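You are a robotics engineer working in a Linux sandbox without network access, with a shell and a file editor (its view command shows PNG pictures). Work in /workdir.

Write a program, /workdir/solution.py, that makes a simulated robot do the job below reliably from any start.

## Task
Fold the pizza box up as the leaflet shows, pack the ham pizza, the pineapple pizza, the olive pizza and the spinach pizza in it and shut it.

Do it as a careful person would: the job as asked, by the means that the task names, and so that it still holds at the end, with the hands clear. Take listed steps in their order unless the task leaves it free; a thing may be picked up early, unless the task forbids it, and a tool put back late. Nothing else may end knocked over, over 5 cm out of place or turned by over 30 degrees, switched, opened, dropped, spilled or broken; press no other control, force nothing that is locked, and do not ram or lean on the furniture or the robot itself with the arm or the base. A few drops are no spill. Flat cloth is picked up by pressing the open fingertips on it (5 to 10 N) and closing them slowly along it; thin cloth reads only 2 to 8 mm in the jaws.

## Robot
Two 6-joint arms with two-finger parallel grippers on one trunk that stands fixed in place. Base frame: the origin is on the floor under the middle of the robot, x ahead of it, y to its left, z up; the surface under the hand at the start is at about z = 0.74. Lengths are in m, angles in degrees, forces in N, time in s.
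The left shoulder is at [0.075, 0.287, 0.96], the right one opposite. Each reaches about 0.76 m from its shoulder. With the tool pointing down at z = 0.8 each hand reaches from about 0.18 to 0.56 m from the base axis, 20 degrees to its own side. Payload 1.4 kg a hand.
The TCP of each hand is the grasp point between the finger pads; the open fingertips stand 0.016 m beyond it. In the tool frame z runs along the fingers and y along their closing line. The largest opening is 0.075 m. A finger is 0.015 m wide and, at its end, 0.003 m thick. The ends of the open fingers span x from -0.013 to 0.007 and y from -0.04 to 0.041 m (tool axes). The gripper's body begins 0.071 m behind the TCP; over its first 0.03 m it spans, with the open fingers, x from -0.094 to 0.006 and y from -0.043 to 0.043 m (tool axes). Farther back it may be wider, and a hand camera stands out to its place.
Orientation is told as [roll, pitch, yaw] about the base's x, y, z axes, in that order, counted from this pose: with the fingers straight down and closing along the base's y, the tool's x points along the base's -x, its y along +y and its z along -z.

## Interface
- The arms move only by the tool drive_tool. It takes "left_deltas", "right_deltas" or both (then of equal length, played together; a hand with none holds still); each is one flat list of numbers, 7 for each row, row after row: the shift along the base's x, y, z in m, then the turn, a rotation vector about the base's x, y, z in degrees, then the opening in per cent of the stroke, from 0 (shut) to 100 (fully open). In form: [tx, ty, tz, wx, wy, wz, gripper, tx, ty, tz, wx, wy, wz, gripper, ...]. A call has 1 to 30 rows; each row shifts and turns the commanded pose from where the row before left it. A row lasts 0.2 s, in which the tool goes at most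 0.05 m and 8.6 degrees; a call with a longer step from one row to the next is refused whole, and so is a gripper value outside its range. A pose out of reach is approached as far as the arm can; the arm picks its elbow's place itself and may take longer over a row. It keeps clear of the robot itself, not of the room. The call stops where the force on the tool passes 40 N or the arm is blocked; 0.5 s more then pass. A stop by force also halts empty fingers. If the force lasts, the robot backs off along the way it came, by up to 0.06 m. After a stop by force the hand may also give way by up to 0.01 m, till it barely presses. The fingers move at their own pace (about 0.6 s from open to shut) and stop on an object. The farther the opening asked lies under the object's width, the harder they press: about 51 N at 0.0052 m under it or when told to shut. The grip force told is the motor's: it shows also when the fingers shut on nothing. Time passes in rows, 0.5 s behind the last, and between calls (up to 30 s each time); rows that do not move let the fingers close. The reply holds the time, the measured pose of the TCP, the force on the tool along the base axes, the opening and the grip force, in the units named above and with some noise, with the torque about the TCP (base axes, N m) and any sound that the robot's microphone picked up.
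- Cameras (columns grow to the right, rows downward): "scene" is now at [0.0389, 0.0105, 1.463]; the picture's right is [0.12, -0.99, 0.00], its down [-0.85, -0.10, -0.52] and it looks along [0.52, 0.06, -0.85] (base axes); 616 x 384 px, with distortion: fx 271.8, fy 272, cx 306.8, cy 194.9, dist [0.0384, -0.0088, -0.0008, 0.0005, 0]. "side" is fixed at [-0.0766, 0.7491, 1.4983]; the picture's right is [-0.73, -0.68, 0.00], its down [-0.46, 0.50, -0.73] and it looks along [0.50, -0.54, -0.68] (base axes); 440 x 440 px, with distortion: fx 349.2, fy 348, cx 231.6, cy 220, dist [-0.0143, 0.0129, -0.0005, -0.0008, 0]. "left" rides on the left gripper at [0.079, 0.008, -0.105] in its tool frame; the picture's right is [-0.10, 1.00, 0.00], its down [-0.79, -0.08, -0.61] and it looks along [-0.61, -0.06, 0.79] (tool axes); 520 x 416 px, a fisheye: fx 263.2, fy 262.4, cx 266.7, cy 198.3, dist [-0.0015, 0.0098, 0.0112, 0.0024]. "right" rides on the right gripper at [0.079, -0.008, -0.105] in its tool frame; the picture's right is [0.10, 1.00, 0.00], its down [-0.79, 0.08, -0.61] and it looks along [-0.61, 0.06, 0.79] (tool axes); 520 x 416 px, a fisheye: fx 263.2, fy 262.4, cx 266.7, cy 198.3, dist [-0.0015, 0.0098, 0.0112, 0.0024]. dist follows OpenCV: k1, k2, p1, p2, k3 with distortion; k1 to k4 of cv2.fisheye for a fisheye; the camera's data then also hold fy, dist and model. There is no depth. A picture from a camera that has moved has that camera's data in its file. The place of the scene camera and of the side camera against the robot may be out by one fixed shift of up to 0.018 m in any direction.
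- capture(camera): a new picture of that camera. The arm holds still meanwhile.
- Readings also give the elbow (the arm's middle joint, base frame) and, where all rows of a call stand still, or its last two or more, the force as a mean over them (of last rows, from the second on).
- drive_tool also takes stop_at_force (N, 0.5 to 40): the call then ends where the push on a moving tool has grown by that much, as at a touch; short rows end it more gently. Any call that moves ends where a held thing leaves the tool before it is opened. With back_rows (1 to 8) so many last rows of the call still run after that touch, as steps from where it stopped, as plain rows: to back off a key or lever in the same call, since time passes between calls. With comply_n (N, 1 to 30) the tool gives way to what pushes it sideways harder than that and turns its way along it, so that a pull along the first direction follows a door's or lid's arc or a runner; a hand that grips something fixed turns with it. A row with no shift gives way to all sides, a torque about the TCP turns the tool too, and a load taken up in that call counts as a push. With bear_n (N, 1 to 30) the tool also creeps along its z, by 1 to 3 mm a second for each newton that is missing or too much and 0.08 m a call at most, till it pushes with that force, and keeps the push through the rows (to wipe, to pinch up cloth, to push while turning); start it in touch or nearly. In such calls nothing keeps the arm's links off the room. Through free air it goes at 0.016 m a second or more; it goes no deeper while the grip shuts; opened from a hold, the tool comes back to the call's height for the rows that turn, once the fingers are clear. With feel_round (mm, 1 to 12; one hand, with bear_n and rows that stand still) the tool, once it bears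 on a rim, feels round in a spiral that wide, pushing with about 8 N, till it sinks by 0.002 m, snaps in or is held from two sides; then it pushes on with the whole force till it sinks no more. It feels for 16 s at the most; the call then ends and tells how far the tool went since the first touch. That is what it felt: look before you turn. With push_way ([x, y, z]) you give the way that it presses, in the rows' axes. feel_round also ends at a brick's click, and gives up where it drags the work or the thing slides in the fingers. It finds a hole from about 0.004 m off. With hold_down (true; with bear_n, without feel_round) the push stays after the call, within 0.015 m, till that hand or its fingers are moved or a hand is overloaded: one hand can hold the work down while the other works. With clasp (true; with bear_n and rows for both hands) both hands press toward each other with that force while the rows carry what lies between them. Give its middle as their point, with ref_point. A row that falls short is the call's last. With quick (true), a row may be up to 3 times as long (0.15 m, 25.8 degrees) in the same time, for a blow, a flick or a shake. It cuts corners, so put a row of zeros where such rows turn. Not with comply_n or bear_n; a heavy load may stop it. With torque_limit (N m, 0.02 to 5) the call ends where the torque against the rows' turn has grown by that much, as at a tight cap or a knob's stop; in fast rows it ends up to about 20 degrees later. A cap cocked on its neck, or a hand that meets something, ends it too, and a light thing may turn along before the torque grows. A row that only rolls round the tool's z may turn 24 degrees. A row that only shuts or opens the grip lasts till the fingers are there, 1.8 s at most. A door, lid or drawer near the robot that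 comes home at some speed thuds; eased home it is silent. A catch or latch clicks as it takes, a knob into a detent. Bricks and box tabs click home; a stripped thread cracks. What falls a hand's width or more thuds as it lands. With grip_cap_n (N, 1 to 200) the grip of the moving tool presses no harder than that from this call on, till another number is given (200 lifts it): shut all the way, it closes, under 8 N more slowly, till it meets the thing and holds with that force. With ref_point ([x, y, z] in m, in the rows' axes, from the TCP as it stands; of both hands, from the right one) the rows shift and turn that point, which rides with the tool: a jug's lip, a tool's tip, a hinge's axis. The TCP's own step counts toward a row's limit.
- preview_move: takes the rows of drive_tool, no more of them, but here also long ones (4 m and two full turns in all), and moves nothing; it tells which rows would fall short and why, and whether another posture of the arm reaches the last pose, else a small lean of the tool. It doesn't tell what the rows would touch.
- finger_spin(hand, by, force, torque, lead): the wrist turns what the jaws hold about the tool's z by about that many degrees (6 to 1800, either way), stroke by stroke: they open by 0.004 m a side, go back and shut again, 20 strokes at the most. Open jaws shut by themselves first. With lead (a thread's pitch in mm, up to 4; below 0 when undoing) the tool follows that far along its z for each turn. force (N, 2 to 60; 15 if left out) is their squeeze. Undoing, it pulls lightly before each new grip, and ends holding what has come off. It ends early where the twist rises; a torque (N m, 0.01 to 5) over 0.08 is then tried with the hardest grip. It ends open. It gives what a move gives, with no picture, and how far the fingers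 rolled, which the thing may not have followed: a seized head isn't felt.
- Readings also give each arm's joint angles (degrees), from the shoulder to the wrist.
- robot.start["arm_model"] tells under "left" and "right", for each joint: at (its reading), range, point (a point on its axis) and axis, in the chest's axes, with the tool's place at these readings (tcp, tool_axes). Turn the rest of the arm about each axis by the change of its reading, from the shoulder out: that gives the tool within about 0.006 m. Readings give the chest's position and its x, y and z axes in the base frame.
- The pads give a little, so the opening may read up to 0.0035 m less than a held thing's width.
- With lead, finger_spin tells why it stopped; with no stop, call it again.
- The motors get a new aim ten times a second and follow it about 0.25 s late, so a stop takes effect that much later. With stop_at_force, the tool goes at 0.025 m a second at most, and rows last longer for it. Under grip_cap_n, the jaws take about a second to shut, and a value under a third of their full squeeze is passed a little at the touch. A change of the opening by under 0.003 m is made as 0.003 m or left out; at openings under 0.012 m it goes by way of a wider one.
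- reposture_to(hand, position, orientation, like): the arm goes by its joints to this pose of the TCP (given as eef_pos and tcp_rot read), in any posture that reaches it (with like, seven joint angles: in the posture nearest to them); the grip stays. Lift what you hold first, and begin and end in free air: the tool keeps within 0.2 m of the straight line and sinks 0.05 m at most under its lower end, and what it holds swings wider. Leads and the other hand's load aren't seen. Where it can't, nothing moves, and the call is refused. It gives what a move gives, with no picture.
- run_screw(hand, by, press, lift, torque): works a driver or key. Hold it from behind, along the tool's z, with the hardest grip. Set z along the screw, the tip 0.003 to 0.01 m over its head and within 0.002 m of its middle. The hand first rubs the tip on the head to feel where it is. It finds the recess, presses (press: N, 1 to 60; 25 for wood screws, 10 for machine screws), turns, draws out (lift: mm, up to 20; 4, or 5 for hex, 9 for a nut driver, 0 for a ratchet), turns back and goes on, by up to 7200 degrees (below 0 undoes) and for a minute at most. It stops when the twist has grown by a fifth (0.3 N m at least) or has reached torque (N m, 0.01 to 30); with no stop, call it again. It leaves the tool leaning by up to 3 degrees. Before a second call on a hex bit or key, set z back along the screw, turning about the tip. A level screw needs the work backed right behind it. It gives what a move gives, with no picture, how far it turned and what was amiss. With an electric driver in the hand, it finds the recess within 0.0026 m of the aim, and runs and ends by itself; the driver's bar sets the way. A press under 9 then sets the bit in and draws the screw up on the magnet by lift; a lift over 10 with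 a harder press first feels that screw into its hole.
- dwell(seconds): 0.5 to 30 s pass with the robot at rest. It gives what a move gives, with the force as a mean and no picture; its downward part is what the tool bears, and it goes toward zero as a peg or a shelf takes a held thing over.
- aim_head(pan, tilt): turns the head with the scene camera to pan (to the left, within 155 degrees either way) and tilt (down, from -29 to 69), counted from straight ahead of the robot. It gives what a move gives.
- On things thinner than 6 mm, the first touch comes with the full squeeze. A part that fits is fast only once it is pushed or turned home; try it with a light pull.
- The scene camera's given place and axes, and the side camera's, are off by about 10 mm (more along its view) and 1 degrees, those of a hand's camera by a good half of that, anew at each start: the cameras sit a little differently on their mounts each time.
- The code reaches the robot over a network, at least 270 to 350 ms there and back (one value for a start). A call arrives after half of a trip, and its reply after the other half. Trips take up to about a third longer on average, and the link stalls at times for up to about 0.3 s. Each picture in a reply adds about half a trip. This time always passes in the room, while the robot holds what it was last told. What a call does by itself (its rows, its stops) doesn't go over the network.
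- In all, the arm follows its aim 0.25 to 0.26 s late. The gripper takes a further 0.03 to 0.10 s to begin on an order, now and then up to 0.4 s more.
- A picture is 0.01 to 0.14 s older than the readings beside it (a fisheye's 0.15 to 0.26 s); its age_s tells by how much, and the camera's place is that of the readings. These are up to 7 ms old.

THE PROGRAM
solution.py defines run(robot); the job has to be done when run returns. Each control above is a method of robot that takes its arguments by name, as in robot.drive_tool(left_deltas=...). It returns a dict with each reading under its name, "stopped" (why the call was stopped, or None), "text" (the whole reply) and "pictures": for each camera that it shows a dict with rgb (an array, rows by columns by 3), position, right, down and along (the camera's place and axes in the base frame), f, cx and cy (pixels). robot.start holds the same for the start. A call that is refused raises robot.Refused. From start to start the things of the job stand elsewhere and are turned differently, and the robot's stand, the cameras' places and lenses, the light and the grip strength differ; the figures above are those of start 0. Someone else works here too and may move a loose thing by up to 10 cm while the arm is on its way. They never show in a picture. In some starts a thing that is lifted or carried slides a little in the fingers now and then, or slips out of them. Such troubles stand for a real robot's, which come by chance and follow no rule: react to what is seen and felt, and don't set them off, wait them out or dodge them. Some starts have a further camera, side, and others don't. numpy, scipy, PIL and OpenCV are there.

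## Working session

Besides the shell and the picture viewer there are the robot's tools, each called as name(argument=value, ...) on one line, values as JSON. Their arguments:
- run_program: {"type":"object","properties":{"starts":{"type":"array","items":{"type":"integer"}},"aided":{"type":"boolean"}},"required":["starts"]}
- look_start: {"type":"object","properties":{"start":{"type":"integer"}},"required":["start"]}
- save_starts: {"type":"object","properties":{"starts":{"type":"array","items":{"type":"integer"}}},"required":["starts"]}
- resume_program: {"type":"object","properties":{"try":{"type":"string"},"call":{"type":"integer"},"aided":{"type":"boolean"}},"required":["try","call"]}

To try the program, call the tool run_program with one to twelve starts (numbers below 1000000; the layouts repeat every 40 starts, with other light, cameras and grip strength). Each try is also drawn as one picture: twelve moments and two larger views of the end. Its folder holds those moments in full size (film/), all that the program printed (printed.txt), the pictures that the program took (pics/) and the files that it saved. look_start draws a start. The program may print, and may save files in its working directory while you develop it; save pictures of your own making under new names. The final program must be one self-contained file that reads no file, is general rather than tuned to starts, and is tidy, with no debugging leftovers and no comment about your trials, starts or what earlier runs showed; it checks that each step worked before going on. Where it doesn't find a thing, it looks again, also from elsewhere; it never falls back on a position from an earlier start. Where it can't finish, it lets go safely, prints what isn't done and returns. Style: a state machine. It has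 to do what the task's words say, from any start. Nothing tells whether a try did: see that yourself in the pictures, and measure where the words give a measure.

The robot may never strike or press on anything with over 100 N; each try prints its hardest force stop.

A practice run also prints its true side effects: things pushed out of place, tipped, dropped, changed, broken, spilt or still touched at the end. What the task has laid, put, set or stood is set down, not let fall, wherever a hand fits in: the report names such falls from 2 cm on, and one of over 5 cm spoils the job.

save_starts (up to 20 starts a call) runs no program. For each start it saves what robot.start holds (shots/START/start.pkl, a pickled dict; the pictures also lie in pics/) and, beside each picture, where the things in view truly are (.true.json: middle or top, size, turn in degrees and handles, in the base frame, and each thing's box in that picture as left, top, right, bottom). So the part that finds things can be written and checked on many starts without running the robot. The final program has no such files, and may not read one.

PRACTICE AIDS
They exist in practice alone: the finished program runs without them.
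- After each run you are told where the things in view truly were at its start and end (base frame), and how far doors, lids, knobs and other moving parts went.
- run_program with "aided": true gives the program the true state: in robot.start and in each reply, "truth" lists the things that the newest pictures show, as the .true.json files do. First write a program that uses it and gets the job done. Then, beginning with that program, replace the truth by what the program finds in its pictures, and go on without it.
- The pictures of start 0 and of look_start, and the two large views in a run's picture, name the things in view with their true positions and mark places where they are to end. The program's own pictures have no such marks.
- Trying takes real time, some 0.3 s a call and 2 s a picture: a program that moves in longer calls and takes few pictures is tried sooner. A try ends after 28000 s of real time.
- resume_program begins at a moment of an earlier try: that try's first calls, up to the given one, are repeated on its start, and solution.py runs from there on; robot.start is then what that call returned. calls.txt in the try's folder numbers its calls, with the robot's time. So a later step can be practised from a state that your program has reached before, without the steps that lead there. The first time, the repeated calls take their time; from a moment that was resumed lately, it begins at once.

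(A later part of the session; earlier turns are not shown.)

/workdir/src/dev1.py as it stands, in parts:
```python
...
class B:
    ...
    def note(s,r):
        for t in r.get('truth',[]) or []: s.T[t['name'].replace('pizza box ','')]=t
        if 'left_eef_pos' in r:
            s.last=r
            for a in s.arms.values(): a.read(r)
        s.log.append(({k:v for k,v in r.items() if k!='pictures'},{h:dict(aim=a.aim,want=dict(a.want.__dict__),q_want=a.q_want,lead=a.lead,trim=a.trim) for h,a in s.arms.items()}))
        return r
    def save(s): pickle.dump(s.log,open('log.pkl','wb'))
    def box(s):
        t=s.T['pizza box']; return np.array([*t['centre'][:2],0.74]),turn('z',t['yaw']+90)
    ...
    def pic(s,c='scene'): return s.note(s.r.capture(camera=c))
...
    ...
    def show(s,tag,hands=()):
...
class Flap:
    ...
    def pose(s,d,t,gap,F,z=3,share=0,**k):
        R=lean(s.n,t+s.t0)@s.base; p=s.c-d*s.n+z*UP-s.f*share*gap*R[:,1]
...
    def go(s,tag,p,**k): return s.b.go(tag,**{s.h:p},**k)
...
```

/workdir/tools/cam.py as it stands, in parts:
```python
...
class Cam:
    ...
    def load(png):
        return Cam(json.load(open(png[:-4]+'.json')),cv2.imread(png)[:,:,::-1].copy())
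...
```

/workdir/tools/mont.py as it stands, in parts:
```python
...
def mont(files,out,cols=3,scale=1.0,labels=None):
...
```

```bash
cd /workdir && cat src/motion.py && cat src/dev1.py && cat exp.py && ls runs | tail -8
```

```text
import numpy as np
import cv2
from scipy.spatial.transform import Rotation

HANDS = ('left', 'right')
DOWN = np.diag([-1.0, 1.0, -1.0])
JOINTS = [0, 1, 3, 4, 5, 6]
STIFFNESS = np.array([80.0, 80.0, 80.0, 10.0, 10.0, 10.0])
DRAG = np.radians([0.33, 1.05, 0.85, 0.55, 0.55, 0.55])
SAG = np.radians([-0.04, 0.08, -0.35, 0.0, 0.0, 0.0])
STROKE = 0.075


def turn(axis, degrees):
    return Rotation.from_euler(axis, degrees, degrees=True).as_matrix()


def rotation(vector):
    return cv2.Rodrigues(np.asarray(vector, float))[0]


def rotvec(matrix):
    return Rotation.from_matrix(matrix).as_rotvec()


class Chain:
    """Kinematics of one arm."""

    def __init__(self, model, chest):
        self.rest = np.radians(model['at'])[JOINTS]
        self.limits = np.radians(model['range'])[JOINTS]
        self.points = np.array(model['point'])[JOINTS] + chest
        axes = np.array(model['axis'])[JOINTS]
        self.axes = axes / np.linalg.norm(axes, axis=1)[:, None]
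        self.tcp = np.array(model['tcp']) + chest
        self.tool = Rotation.from_matrix(np.array(model['tool_axes']).T).as_matrix()

    def forward(self, q, point=np.zeros(3)):
        rot, shift = np.eye(3), np.zeros(3)
        points, axes = np.empty((6, 3)), np.empty((6, 3))
        for i in range(6):
            points[i], axes[i] = rot @ self.points[i] + shift, rot @ self.axes[i]
            step = rotation(self.axes[i] * (q[i] - self.rest[i]))
            shift = shift + rot @ (self.points[i] - step @ self.points[i])
            rot = rot @ step
        tool = rot @ self.tool
        place = rot @ self.tcp + shift + tool @ point
        return place, tool, np.vstack([np.cross(axes, place - points).T, axes.T])

    def inverse(self, place, tool, q, point=np.zeros(3), margin=0.0):
        weight = np.array([1, 1, 1, 0.1, 0.1, 0.1])
        for _ in range(30):
            p, r, jac = self.forward(q, point)
            error = np.r_[place - p, rotvec(tool @ r.T)] * weight
            if np.linalg.norm(error) < 1e-4:
                break
            jac = jac * weight[:, None]
            step = jac.T @ np.linalg.solve(jac @ jac.T + 2e-5 * np.eye(6), error)
            step *= min(1.0, 0.4 / np.abs(step).max())
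            q = np.clip(q + step, self.limits[:, 0] + margin, self.limits[:, 1] - margin)
        return q, np.linalg.norm(error)


class Pose:
    """A point of the fingers at a place, with the tool's axes, the opening and the force it should exert."""

    def __init__(self, place, tool, gap=0.0, finger=0, push=(0, 0, 0), speed=0.15, grip=False):
        self.place, self.tool, self.gap, self.finger = np.array(place, float), tool, gap, finger
        self.push, self.speed, self.grip = np.array(push, float), speed, grip

    def point(self, gap=None):
        return np.array([-0.001, self.finger * (self.gap if gap is None else gap) / 2, 0.016])

    def but(self, **changes):
        return Pose(**{**self.__dict__, **changes})


class Arm:
    """Turns wanted poses into rows, allowing for the joints' give and friction."""

    def __init__(self, name, start):
        self.name = name
        self.chain = Chain(start['arm_model'][name], np.array(start['chest position']))
        self.read(start)
        self.reset()

    def read(self, reply):
        n = self.name
        self.tcp = np.array(reply[n + '_eef_pos'])
        self.tool = turn('xyz', reply[n + '_tcp_rot']) @ DOWN
        self.width = reply[n + '_width']
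        self.force = np.array(reply[n + '_wrist_force'])
        self.q = self.chain.inverse(self.tcp, self.tool, np.radians(reply[n + '_joint angles'])[JOINTS])[0]

    def reset(self):
        self.aim = self.tcp, self.tool
        gap = self.want.gap if hasattr(self, 'want') else self.width
        self.want = Pose(np.zeros(3), self.tool, gap)
        self.want.place = self.tcp + self.tool @ self.want.point()
        self.q_want, self.lead, self.trim = self.q, np.zeros(6), np.zeros(6)

    def tip(self, finger=None):
        pose = self.want if finger is None else self.want.but(finger=finger)
        return self.tcp + self.tool @ pose.point(self.width)

    def row(self, place, tool, point, push, gap):
        q, miss = self.chain.inverse(place, tool, self.q_want, point, np.radians(2))
        self.miss = max(self.miss, miss)
        self.lead = np.clip(self.lead + (q - self.q_want) / np.radians(0.15), -1, 1)
        self.q_want = q
        give = self.chain.forward(q, point)[2][:3].T @ push / STIFFNESS
        aim = np.clip(q + SAG + DRAG * self.lead + give + self.trim, *self.chain.limits.T)
        p, r, _ = self.chain.forward(aim)
        shift, twist = p - self.aim[0], np.degrees(rotvec(r @ self.aim[1].T))
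        self.aim = p, r
        count = int(max(np.linalg.norm(shift) / 0.049, np.linalg.norm(twist) / 8.5)) + 1
        return [[*(shift / count), *(twist / count), min(100.0, 100 * gap / STROKE)]] * count

    def rows(self, path):
        rows, self.miss = [], 0.0
        for goal in path:
            old = self.want
            twist = rotvec(goal.tool @ old.tool.T)
            count = int(max(np.linalg.norm(goal.place - old.place) / (0.2 * goal.speed), np.linalg.norm(twist) / np.radians(7),
                            np.linalg.norm(goal.push - old.push) / 5, abs(goal.gap - old.gap) / 0.02)) + 1
            for s in np.arange(1, count + 1) / count:
                rows += self.row(old.place + s * (goal.place - old.place), rotation(s * twist) @ old.tool,
                                 old.point() + s * (goal.point() - old.point()), old.push + s * (goal.push - old.push),
                                 0.0 if goal.grip else old.gap + s * (goal.gap - old.gap))
            self.want = goal
        return rows

import pickle
np.set_printoptions(precision=4,suppress=True,linewidth=200)
class B:
    def __init__(s,robot,resume=None):
        s.r=robot; s.shown=[]; s.strict=True; s.T={}; s.log=[]
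        if resume:
            s.log=pickle.load(open('/workdir/runs/%s/log.pkl'%resume[0],'rb'))[:resume[1]+1]
            s.arms={h:Arm(h,s.log[0][0]) for h in HANDS}
            for r,st in s.log:
                for t in r.get('truth',[]) or []: s.T[t['name'].replace('pizza box ','')]=t
                if 'left_eef_pos' in r: s.last=r
            for h,a in s.arms.items():
                a.read(s.last); a.reset(); st=s.log[-1][1][h]
                if isinstance(st,dict): a.__dict__.update(st); a.want=Pose(**st['want'])
                else: a.aim=st; a.want.gap=0 if a.width<0.002 else a.width
        else:
            s.arms={h:Arm(h,robot.start) for h in HANDS}; s.note(robot.start)
        s.L=s.arms['left']; s.R=s.arms['right']
    def note(s,r):
        for t in r.get('truth',[]) or []: s.T[t['name'].replace('pizza box ','')]=t
        if 'left_eef_pos' in r:
            s.last=r
            for a in s.arms.values(): a.read(r)
        s.log.append(({k:v for k,v in r.items() if k!='pictures'},{h:dict(aim=a.aim,want=dict(a.want.__dict__),q_want=a.q_want,lead=a.lead,trim=a.trim) for h,a in s.arms.items()}))
        return r
    def save(s): pickle.dump(s.log,open('log.pkl','wb'))
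    def box(s):
        t=s.T['pizza box']; return np.array([*t['centre'][:2],0.74]),turn('z',t['yaw']+90)
    def P(s,u,v,z,rot=np.eye(3),gap=0,finger=0,F=(0,0,0),sp=0.15,grip=False):
        o,Rb=s.frame
        return Pose(o+Rb@np.array([u,v,z])/1000,Rb@rot@DOWN,gap/1000,finger,Rb@np.array(F,float),sp,grip)
    def angles(s):
        ab=lambda n:{'lid':'lid','lid flap':'flap'}.get(n,''.join(w[0] for w in n.split()))
        return ' '.join('%s=%.0f'%(ab(n),t['now']) for n,t in sorted(s.T.items()) if 'now' in t and abs(t['now'])>1.6)
    def pic(s,c='scene'): return s.note(s.r.capture(camera=c))
    def go(s,tag='',hold=0,kw={},cap=None,**paths):
        kw=dict(kw)
        if cap: kw['grip_cap_n']=cap
        rows={h:s.arms[h].rows(p if isinstance(p,list) else [p]) for h,p in paths.items()}
        n=max(map(len,rows.values()))+hold
        for h in rows: rows[h]+=[[0]*6+[rows[h][-1][6]]]*(n-len(rows[h]))
        for i in range(0,n,30):
            r=s.note(s.r.drive_tool(**{h+'_deltas':[float(x) for row in rows[h][i:i+30] for x in row] for h in rows},**kw))
            if r['stopped'] or 'out of reach' in r['text']:
                print('STOP',r['stopped'],[l for l in r['text'].split('\n') if 'out of reach' in l]); s.save()
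                if s.strict: s.show(tag,rows); raise SystemExit
                for h in HANDS: s.arms[h].reset()
                break
        if tag: s.show(tag,rows)
        return r
    def show(s,tag,hands=()):
        o,Rb=s.box(); txt=''; r=s.last
        f=lambda v:' '.join('%d'%round(x) for x in v)
        for h in hands:
            a=s.arms[h]
            txt+=' %s[%s] e[%s] F[%s] M[%s] w%.0f/%.0f%s'%(h[0].upper(),f(1000*Rb.T@(a.tip()-o)),f(1000*Rb.T@(a.tip()-a.want.place)),f(-Rb.T@a.force),f(-10*Rb.T@np.array(r[h+'_moment'])),1000*a.width,r[h+'_grasp_force'],' MISS %.3f'%a.miss if a.miss>0.002 else '')
        extra=[l for l in r['text'].split('\n') if not l.startswith(('clock','left_','right_','chest','head','left joints','right joints','stopped','stops so')) and 'out of reach' not in (l)]
        t=s.T['pizza box']
        ang=s.angles().split(); new=[x for x in ang if x not in s.shown]+[x.split('=')[0]+'=0' for x in s.shown if x.split('=')[0] not in [y.split('=')[0] for y in ang]]; s.shown=ang
        print('%d %s%s | %s %.0f %s %s'%(len(s.log)-1,tag,txt,f(1000*np.array(t['centre'])),t['yaw']+90,' '.join(new),extra or ''))
X=lambda a:turn('x',a)
Y=lambda a:turn('y',a)
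Z=lambda a:turn('z',a)
sin=lambda a:np.sin(np.radians(a))
cos=lambda a:np.cos(np.radians(a))
UP=np.array([0,0,1.])
def lean(n,deg): return rotation(np.cross(UP,[n[0],n[1],0])*np.radians(deg))
class Flap:
    def __init__(s,b,h,c,n,W,yaw=0,pitch=0):
        s.b,s.h,s.W=b,h,W; s.c=np.array([*c,0.]); s.n=np.array([*n,0.]); s.a=b.arms[h]
        y=Z(yaw)[:,1]; s.f=-np.sign(y@s.n); s.base=Z(yaw)@Y(pitch); s.t0=0; s.slant=0
    def pose(s,d,t,gap,F,z=3,share=0,**k):
        R=lean(s.n,t+s.t0)@s.base; p=s.c-d*s.n+z*UP-s.f*share*gap*R[:,1]
        return s.b.P(*p,R,gap,s.f*(1-2*share),F=-F*(UP+s.slant*s.n),**k)
    def go(s,tag,p,**k): return s.b.go(tag,**{s.h:p},**k)
    def share(s,r,F):
        m=s.b.frame[1].T@np.array(r[s.h+'_moment']); return 0.5-m@np.cross(UP,s.n)/(F*s.a.width)
    def level(s,d,gap,F,t=-3):
        s.go('',s.pose(d,t,gap,0,50),hold=1)
        r=s.go('land',[s.pose(d,t,gap,0,8,sp=0.1),s.pose(d,t,gap,F)],hold=1)
        for k in range(14):
            t+=1; r=s.go('',s.pose(d,t,gap,F,share=0.2))
            if s.share(r,F)>0.25: break
        print('level',t,'%.2f'%s.share(r,F)); s.t0+=t
def ear_path(b,side,end,angles,r=38,h=33,tilt=20,pitch=0,ths=72):
    e1=np.array([end,0,0.]); e2=np.array([0,side*cos(ths),sin(ths)]); e3=np.array([0,-side*sin(ths),cos(ths)])
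    out=[]
    for a in angles:
        d=cos(a)*e1+sin(a)*e3; t=-sin(a)*e1+cos(a)*e3
        back=1.5+7*abs(cos(a))+(14 if t[0]>0 else 4)*abs(sin(a))
        p=np.array([86*end,94*side,1.5])+h*e2+r*d-back*t
        out.append(b.P(*p,lean((0,side),tilt)@Y(pitch),F=t*(1.5 if a>0 else 0),sp=0.08))
    return out
def run(robot):
    b=B(robot,('028_start0',106)); b.frame=b.box(); P=b.P
    R=Z(-90)@Y(-15)
    Q=lambda x,z,gap,F=(0,0),**k:P(-89+x,15,z,R,gap,1,F=(F[0],0,F[1]),sp=0.06,**k)
    b.go('',left=[Q(-72,115,30),Q(-72,66,30)],hold=1)
    b.go('a',left=[Q(-50,70,30,(2,1)),Q(-25,77,36,(2,1)),Q(0,79,40,(3,-1))])
    b.go('b',left=[Q(20,73,40,(2,-3)),Q(31,63,40,(1,-4))])
    b.go('c',left=[Q(33,52,39,(0,-5)),Q(32,43,37,(-1,-5))])
    b.pic('left')
    b.go('d',left=[Q(28,34,32,(-1,-4))])
    b.go('e',left=[Q(23,26,27,(0,-3))])
    b.go('f',left=[Q(15,20,18,(0,-2))])
    b.pic('left')
    b.go('g',left=[Q(8.5,17,10,(0,0),grip=True)],hold=3,cap=30)
    b.pic('left')
    b.go('open',left=[Q(20,17,35)],hold=2,cap=200)
    b.go('up',left=[Q(20,100,35)],hold=2,cap=200)
    b.pic()
    b.save()
022_start0
023_start0
024_start0
025_start0
026_start0
027_start0
028_start0
029_start0
```

```bash
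cd /workdir && ls runs/029_start0 runs/029_start0/* start0 start0/pics tmp | head -120; cat runs/029_start0/printed.txt
```

```text
runs/029_start0/calls.txt
runs/029_start0/film.png
runs/029_start0/log.pkl
runs/029_start0/printed.txt
runs/029_start0/solution.py

runs/029_start0:
calls.txt
film
film.png
log.pkl
pics
printed.txt
solution.py

runs/029_start0/film:
00_181s.png
01_191s.png
02_191s.png
03_204s.png
04_216s.png
05_216s.png
06_222s.png
07_222s.png
08_234s.png
09_243s.png
10_243s.png
11_244s.png

runs/029_start0/pics:
144_scene.json
144_scene.png
149_left.json
149_left.png
154_left.json
154_left.png
156_left.json
156_left.png
159_scene.json
159_scene.png

start0:
pics

start0/pics:
000_left.json
000_left.png
000_right.json
000_right.png
000_scene.json
000_scene.png
000_side.json
000_side.png

tmp:
m.png
m2.png
108 a L[-78 12 79] e[11 -3 0] F[10 -1 0] M[0 1 -1] w40/0 | 416 138 741 0 fw=87 iw=32 lbe=76 lfe=90 ls=70 rbe=77 rfe=90 rs=67 wt=5 
109 b L[-58 12 67] e[0 -3 4] F[9 -1 -7] M[0 2 -1] w40/0 | 416 138 741 0 fw=98 iw=48 lfe=113 rfe=114 rs=70 wt=13 
110 c L[-58 12 62] e[-1 -3 19] F[3 0 -23] M[-1 4 -1] w36/0 | 416 138 741 0 iw=52 lfe=118 ls=72 rfe=118 rs=71 wt=16 
112 d L[-58 12 59] e[3 -3 25] F[2 -1 -26] M[-1 4 0] w32/0 | 416 138 741 0 iw=54 lfe=120 ls=73 rfe=120 rs=73 wt=18 
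113 e L[-59 11 56] e[7 -4 30] F[3 -2 -29] M[-1 4 1] w27/0 | 416 138 741 0 lfe=121 rfe=121 wt=20 
114 f L[-60 11 54] e[14 -4 34] F[4 -4 -32] M[-1 2 1] w17/0 | 416 138 741 0 lfe=123 ls=74 rfe=123 rs=74 wt=22 
116 g L[-65 10 52] e[15 -5 35] F[3 -3 -31] M[-1 0 1] w0/20 | 416 138 741 0 iw=49 lfe=130 ls=75 rfe=130 rs=75 wt=29 
118 open L[-30 10 59] e[39 -5 42] F[2 -5 -28] M[-1 -6 1] w35/0 | 416 138 741 0 iw=48 lfe=131 ls=76 rs=76 wt=31 
119 up L[-68 14 99] e[1 -1 -1] F[1 -1 3] M[0 0 0] w35/0 | 416 138 741 0 fw=56 iw=28 lfe=77 ls=73 rfe=76 rs=71 wt=14 
```

View /workdir/start0/pics/000_scene.png

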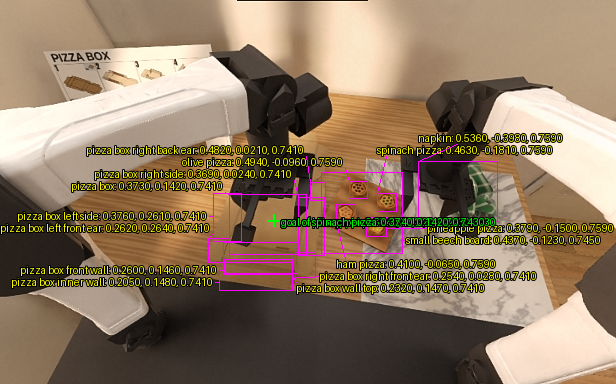

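```bash
cd /workdir && python tools/mont.py 2>&1 | head -5; cat tools/mont.py; python - <<'E'
import sys; sys.path.insert(0,'tools')
from mont import mont
mont(['runs/029_start0/pics/149_left.png','runs/029_start0/pics/154_left.png','runs/029_start0/pics/156_left.png'],'tmp/m.png',3,1.0)
E
```

```text
Traceback (most recent call last):
  File "/workdir/tools/mont.py", line 15, in <module>
    mont(sys.argv[4:],sys.argv[1],int(sys.argv[2]),float(sys.argv[3]))
                      ~~~~~~~~^^^
IndexError: list index out of range
import sys,cv2,numpy as np
def mont(files,out,cols=3,scale=1.0,labels=None):
    ims=[cv2.imread(f) if isinstance(f,str) else f for f in files]
    ims=[cv2.resize(i,None,fx=scale,fy=scale,interpolation=cv2.INTER_CUBIC if scale>1 else cv2.INTER_AREA) for i in ims]
    h=max(i.shape[0] for i in ims); w=max(i.shape[1] for i in ims)
    rows=(len(ims)+cols-1)//cols
    M=np.zeros((rows*h,cols*w,3),np.uint8)
    for k,i in enumerate(ims):
        r,c=divmod(k,cols); M[r*h:r*h+i.shape[0],c*w:c*w+i.shape[1]]=i
        lab=labels[k] if labels else (files[k][-28:] if isinstance(files[k],str) else str(k))
        cv2.putText(M,lab,(c*w+3,r*h+14),cv2.FONT_HERSHEY_SIMPLEX,0.45,(0,0,0),3)
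        cv2.putText(M,lab,(c*w+3,r*h+14),cv2.FONT_HERSHEY_SIMPLEX,0.45,(0,255,255),1)
    cv2.imwrite(out,M)
if __name__=='__main__':
    mont(sys.argv[4:],sys.argv[1],int(sys.argv[2]),float(sys.argv[3]))
```

View /workdir/runs/029_start0/film.png

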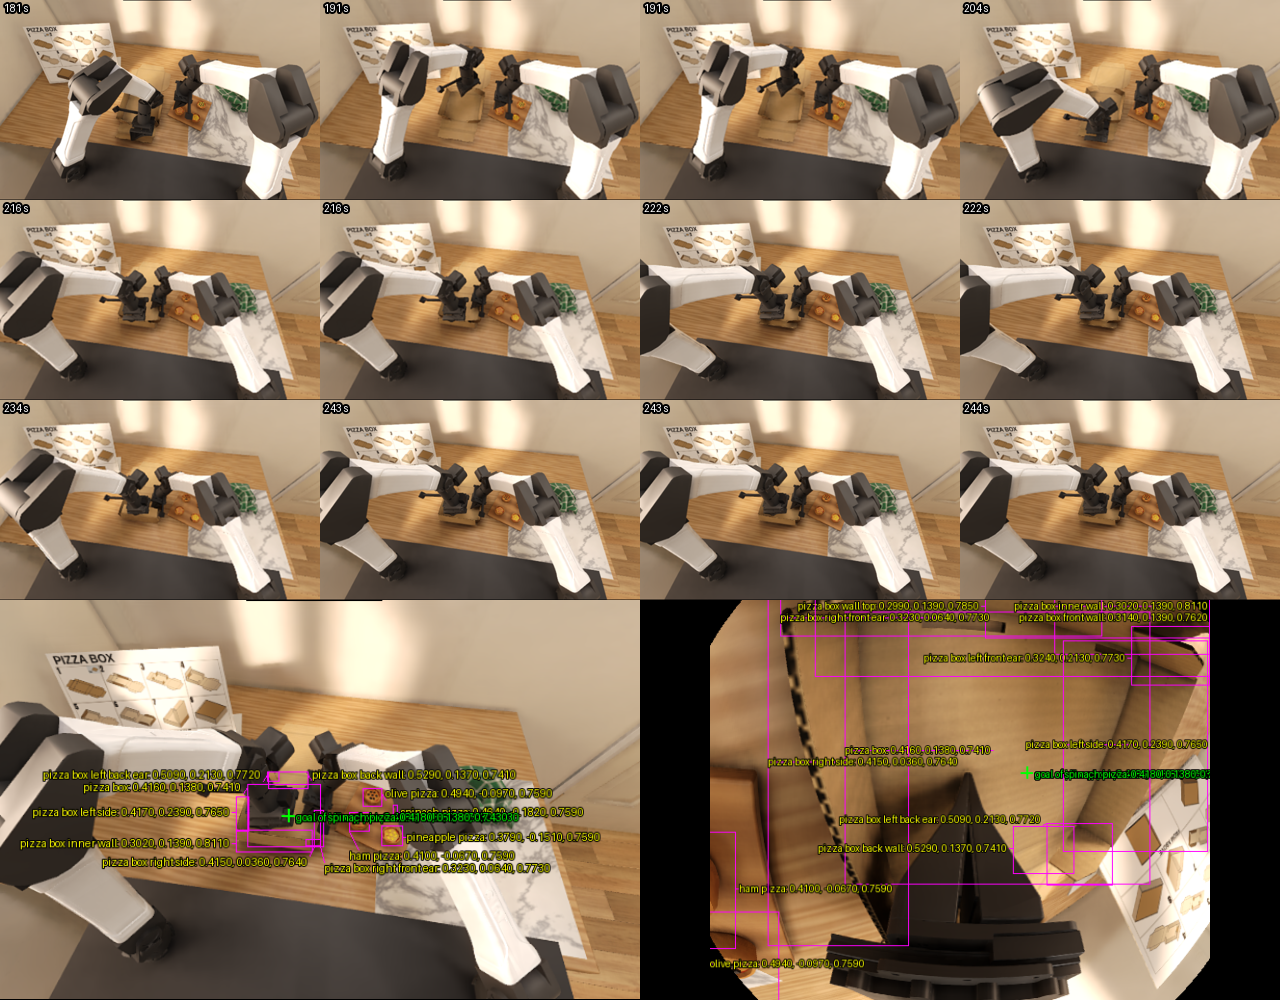

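```bash
cd /workdir && grep -l -E "(ls|rs|left side|right side)[=: ]+1[3-7][0-9]" runs/*/printed.txt; grep -h -E "(ls|rs)=1[3-7][0-9]" -A2 runs/*/printed.txt | cut -c1-220 | head -60
```

```text
runs/014_start0/printed.txt
runs/015_start0/printed.txt
runs/020_start0/printed.txt
21 push L[-11 66 32] e[-2 0 -1] F[-5 -7 3] w0 | 373 141 741 -1 ls=134 
22 off L[0 135 34] e[8 -1 -1] F[5 2 -2] w0 | 373 141 741 -1 ls=69 
23 push L[-10 61 33] e[-1 4 0] F[-5 -10 1] w0 | 373 141 741 -1 lbe=-5 lfe=-5 ls=137 
24 off L[1 135 37] e[9 0 2] F[6 3 -1] w0 | 373 142 741 -1 ls=74 
25 wait | 373 142 741 -1 ls=74 
--
26 push L[-14 65 33] e[-4 -3 0] F[-5 -6 3] w0 | 373 142 741 -1 ls=134 
27 off L[-4 133 35] e[6 -2 0] F[4 2 -1] w0 | 373 142 741 -1 ls=75 
28 push L[-15 65 34] e[-5 -3 1] F[-5 -5 1] w0 | 373 142 741 -1 ls=134 
29 off L[-5 136 34] e[5 1 -1] F[6 3 -2] w0 | 373 142 741 -1 ls=76 
30 push L[-13 65 34] e[-3 -3 1] F[-4 -6 3] w0 | 373 142 741 -1 ls=134 
32 off L[-6 134 36] e[4 0 1] F[7 2 -2] w0 | 373 143 741 -1 ls=79 
33 push L[-16 62 29] e[-6 1 7] F[-2 -5 -7] w0 | 373 143 741 -1 lbe=-10 lfe=-10 ls=140 
34 off L[-7 138 35] e[3 4 -5] F[5 1 -1] w0 | 373 143 741 -1 ls=80 
35 push L[-16 58 26] e[-6 -3 12] F[0 -6 -16] w0 | 373 143 741 -1 lbe=-21 lfe=-21 ls=145 
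36 off L[-7 140 34] e[3 6 -6] F[5 2 -2] w0 | 373 143 741 -1 lbe=-10 lfe=-10 ls=83 
37 push L[-16 59 21] e[-6 -2 13] F[-1 -7 -20] w0 | 373 143 741 -1 lbe=-34 lfe=-34 ls=149 
39 off L[-6 140 35] e[4 6 -5] F[6 2 -1] w0 | 373 143 741 -1 lbe=-34 lfe=-34 ls=88 
--
49 roll L[-56 -67 1] e[-5 -1 -2] F[1 -2 -31] M[0 2 -1] w17/7 | 374 141 741 -1 rbe=-5 rfe=-5 rs=138 
```

```bash
cd /workdir && python - <<'E'
import pickle,json
log=pickle.load(open('runs/029_start0/log.pkl','rb'))
r=log[0][0]
for t in r['truth']: print(t)
E
```

```text
{'name': 'pizza box', 'centre': [0.373, 0.142, 0.741], 'size': [0.188, 0.178, 0.003], 'yaw': -92.0, 'tilt': 0, 'foot_top_z': [0.74, 0.743]}
{'name': 'ham pizza', 'centre': [0.41, -0.065, 0.759], 'size': [0.052, 0.052, 0.018], 'yaw': 70.0, 'tilt': 0, 'foot_top_z': [0.75, 0.768]}
{'name': 'pizza box inside', 'top': [0.374, 0.142, 0.743], 'size': [0.161, 0.141], 'yaw': -92.0}
{'name': 'pineapple pizza', 'centre': [0.379, -0.15, 0.759], 'size': [0.052, 0.052, 0.018], 'yaw': 140.0, 'tilt': 0, 'foot_top_z': [0.75, 0.768]}
{'name': 'olive pizza', 'centre': [0.494, -0.096, 0.759], 'size': [0.052, 0.052, 0.018], 'yaw': -150.0, 'tilt': 0, 'foot_top_z': [0.75, 0.768]}
{'name': 'spinach pizza', 'centre': [0.463, -0.181, 0.759], 'size': [0.052, 0.052, 0.018], 'yaw': -80.0, 'tilt': 0, 'foot_top_z': [0.75, 0.768]}
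{'name': 'small beech board', 'centre': [0.437, -0.123, 0.745], 'size': [0.19, 0.19, 0.01], 'yaw': 70.0, 'tilt': 0, 'foot_top_z': [0.74, 0.75]}
{'name': 'pizza box right front ear', 'centre': [0.254, 0.028, 0.741], 'handles': [[0.232, 0.033, 0.741]], 'moves': 'turns', 'axis': [0.03, 1.0, 0.0], 'pivot': [0.283, 0.026, 0.741], 'now': -0.0, 'shut_open': [90.0, 0.0]}
{'name': 'pizza box front wall', 'centre': [0.26, 0.146, 0.741], 'moves': 'turns', 'axis': [0.03, 1.0, 0.0], 'pivot': [0.284, 0.145, 0.741], 'now': -0.0, 'shut_open': [90.0, 0.0]}
{'name': 'pizza box wall top', 'centre': [0.232, 0.147, 0.741], 'moves': 'turns', 'axis': [0.03, 1.0, 0.0], 'pivot': [0.236, 0.147, 0.741], 'now': -0.0, 'shut_open': [90.0, 0.0]}
{'name': 'pizza box inner wall', 'centre': [0.205, 0.148, 0.741], 'handles': [[0.19, 0.148, 0.741]], 'moves': 'turns', 'axis': [0.03, 1.0, 0.0], 'pivot': [0.229, 0.147, 0.741], 'now': 0.0, 'shut_open': [90.0, 0.0]}
{'name': 'pizza box right side', 'centre': [0.369, 0.024, 0.741], 'moves': 'turns', 'axis': [-1.0, 0.03, 0.0], 'pivot': [0.37, 0.048, 0.741], 'now': 0.0, 'shut_open': [90.0, 0.0]}
{'name': 'pizza box left front ear', 'centre': [0.262, 0.264, 0.741], 'handles': [[0.239, 0.255, 0.741]], 'moves': 'turns', 'axis': [0.03, 1.0, 0.0], 'pivot': [0.291, 0.264, 0.741], 'now': -0.0, 'shut_open': [90.0, 0.0]}
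{'name': 'pizza box left side', 'centre': [0.376, 0.261, 0.741], 'moves': 'turns', 'axis': [1.0, -0.03, 0.0], 'pivot': [0.376, 0.236, 0.741], 'now': 0.0, 'shut_open': [90.0, 0.0]}
{'name': 'napkin', 'centre': [0.536, -0.398, 0.759], 'corners': [[0.454, -0.36, 0.762], [0.455, -0.478, 0.741], [0.66, -0.479, 0.741], [0.617, -0.27, 0.741]], 'top_z': 0.804, 'own_corners': [[0.519, -0.476, 0.741], [0.457, -0.378, 0.741], [0.627, -0.301, 0.741], [0.66, -0.479, 0.741]], 'lies_open': 0.32}
{'name': 'pizza box right back ear', 'centre': [0.482, 0.021, 0.741], 'handles': [[0.502, 0.025, 0.741]], 'moves': 'turns', 'axis': [-0.03, -1.0, 0.0], 'pivot': [0.455, 0.021, 0.741], 'now': 0.0, 'shut_open': [90.0, 0.0]}
```

```bash
cd /workdir && sed -n '/^def run/,$p' runs/020_start0/solution.py; cut -c1-200 runs/020_start0/printed.txt; sed -n '/^def run/,$p' runs/021_start0/solution.py;  sed -n '/^def run/,$p' runs/015_start0/solution.py; cat runs/015_start0/calls.txt | cut -c1-100 | tail -16
```

```text
def run(robot):
    b=B(robot,('019_start0',35)); b.frame=b.box(); P=b.P
    f=Flap(b,'left',(-50,-94),(0,-1),48); F=27; d=18; f.t0=1.5
    f.go('shut',f.pose(d,0,48+d,F,share=0.2,grip=True),cap=18,hold=3)
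    w=1000*f.a.width
    f.go('roll',f.pose(d,-27,w-3,F,grip=True),cap=18)
    for d,roll,w0,w1 in ((21,48,66,52),(28,35,66,35),(28,35,60,20)):
        t=-0 
        f.go('off',[f.pose(d,-15,70,5),f.pose(d,-5,75,0,z=12)],hold=1)
        f.go('land',f.pose(d,-3,75,F),hold=1)
        f.go('shut',f.pose(d,-3,w0,F,grip=True),cap=12,hold=4)
        for s in (1/3,2/3,1):
            f.go('roll',f.pose(d,-roll*s,w0+(w1-w0)*s,F,grip=True),cap=12)
        if f.a.width<0.02: break
    b.pic('left')
    b.save()
36 shut L[-52 -87 2] e[-3 0 -1] F[-2 2 -23] M[-9 -2 0] w67/15 | 372 139 741 -1 ls=74 
37 roll L[-55 -73 1] e[-6 2 -2] F[-2 3 -22] M[-8 0 0] w62/9 | 372 140 741 -1 rs=38 
38 off L[-46 -75 12] e[4 -3 0] F[5 -4 -2] M[1 0 0] w75/0 | 373 140 741 -1 rs=14 
39 land L[-51 -69 2] e[-1 3 -1] F[2 -4 -28] M[-10 0 1] w75/0 | 373 140 741 -1  
40 shut L[-49 -68 2] e[1 4 -1] F[-2 4 -25] M[-10 -1 -1] w73/14 | 373 140 741 -1 rs=15 
41 roll L[-51 -65 1] e[-1 7 -2] F[-1 4 -24] M[-10 -1 -2] w70/8 | 373 140 741 -1 rs=35 
42 roll L[-52 -65 1] e[-2 7 -2] F[1 3 -24] M[-5 -1 -2] w62/7 | 373 140 741 -1 rs=59 
43 roll L[-54 -66 -2] e[-4 6 -5] F[0 0 -30] M[-3 2 -1] w53/7 | 373 140 741 -1 rs=83 
44 off L[-48 -69 13] e[3 -3 1] F[5 -5 -2] M[1 0 1] w75/0 | 374 141 742 -1 ls=73 rs=39 
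45 land L[-53 -64 2] e[-2 2 -1] F[2 -3 -28] M[-10 0 1] w75/0 | 374 141 741 -1  
46 shut L[-52 -63 2] e[-1 3 -1] F[-2 2 -26] M[-8 -1 0] w59/4 | 374 141 741 -1 rs=56 
47 roll L[-53 -61 2] e[-2 5 -1] F[-1 1 -25] M[-9 -1 0] w42/2 | 374 141 741 -1 rs=85 
48 roll L[-55 -59 1] e[-4 7 -2] F[-2 2 -25] M[-7 0 1] w32/8 | 374 141 741 -1 rs=108 
49 roll L[-56 -67 1] e[-5 -1 -2] F[1 -2 -31] M[0 2 -1] w17/7 | 374 141 741 -1 rbe=-5 rfe=-5 rs=138 
def run(robot):
    b=B(robot,('020_start0',49)); b.frame=b.box(); P=b.P
    f=Flap(b,'left',(-50,-94),(0,-1),48); f.t0=1.5
    b.go('',left=[f.pose(28,-25,60,10),f.pose(28,-5,75,0,z=10),f.pose(28,0,75,0,z=100)],cap=200)
    b.go('out',left=P(0,200,130,X(-20)),right=P(-20,-200,130,X(20)))
    b.pic(); b.frame=b.box()
    for side,w,o in ((1,'left','right'),(-1,'right','left')):
        hold=lambda z,F=0:P(0,-side*30,z,lean((0,-side),25),F=(0,0,-F))
        b.go('',**{o:hold(100),w:P(0,side*170,110,lean((0,side),20))})
        b.go('hold',**{o:[hold(8),hold(3,12)]},hold=1)
        for end in (-1,1):
            E=lambda a:ear_path(b,side,end,a,pitch=-15 if end>0 else 0)
            p=E([-20])[0]
            b.go('',**{w:p.but(place=p.place+[0,0,0.05],speed=0.15)})
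            b.go('at',**{w:p},hold=1)
            b.go('90',**{w:E([0,30,60,90])})
            b.go('150',**{w:E([120,150])},hold=1)
            p=E([130])[0].but(push=np.zeros(3))
            b.go('off',**{w:[p,p.but(place=p.place+[0,0,0.06])]},hold=1)
        b.go('',**{o:[hold(3),hold(100)],w:P(0,side*170,110,lean((0,side),20))})
        b.pic()
    b.go('out',left=P(0,250,150,X(-20)),right=P(-20,-250,150,X(20)))
    b.pic(); b.pic('side')
    b.show('end')
    b.save()
def run(robot):
    b=B(robot,('014_start0',25)); b.frame=b.box(); P=b.P
    def off(): b.go('off',left=[P(-10,75,45,X(-20)),P(-10,135,40,X(-40))])
    for k in range(3):
        b.go('push',left=P(-10,68,33,X(-40),F=(0,-5,0),sp=0.1),hold=1)
        if k==2: b.note(robot.dwell(seconds=15))
        b.go('off',left=P(-10,135,35,X(-40)))
    for z,F in ((22,6),(14,7),(8,9)):
        b.go('push',left=[P(-10,76,33,X(-30),F=(0,-5,0),sp=0.1),P(-10,62,z,X(-20),F=(0,-2,-F),sp=0.05)],hold=1)
        if z==8: b.pic('left')
        off()
    b.pic('scene')
    b.save()
25 55.1 s dwell
26 57.0 s drive_tool
27 58.5 s drive_tool
28 60.5 s drive_tool
29 62.2 s drive_tool
30 64.0 s drive_tool
31 79.9 s dwell
32 81.5 s drive_tool
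33 83.6 s drive_tool
34 85.5 s drive_tool
35 87.8 s drive_tool
36 89.7 s drive_tool
37 92.0 s drive_tool
38 92.4 s capture
39 94.7 s drive_tool
40 95.0 s capture
```

```bash
cd /workdir && cat > exp.py <<'E'
def run(robot):
    b=B(robot,('020_start0',49)); b.frame=b.box(); P=b.P
    f=Flap(b,'left',(-50,-94),(0,-1),48); f.t0=1.5; F=27
    hold=b.L.want
    for k in range(4):
        b.note(robot.dwell(seconds=30)); b.show('held')
        b.go('open',left=[f.pose(28,-25,60,F),f.pose(28,-5,75,F)],hold=2)
        if k==3: break
        b.go('shut',left=[f.pose(28,-3,60,F,grip=True),f.pose(28,-35,20,F,grip=True)],cap=12,hold=2)
    b.go('off',left=[f.pose(28,-5,75,0,z=10),f.pose(28,0,75,0,z=100)],cap=200)
    for k in range(3):
        b.note(robot.dwell(seconds=30)); b.show('free')
    b.pic(); b.show('end')
    b.save()
E
sh build.sh
```

```text
(no output)
```

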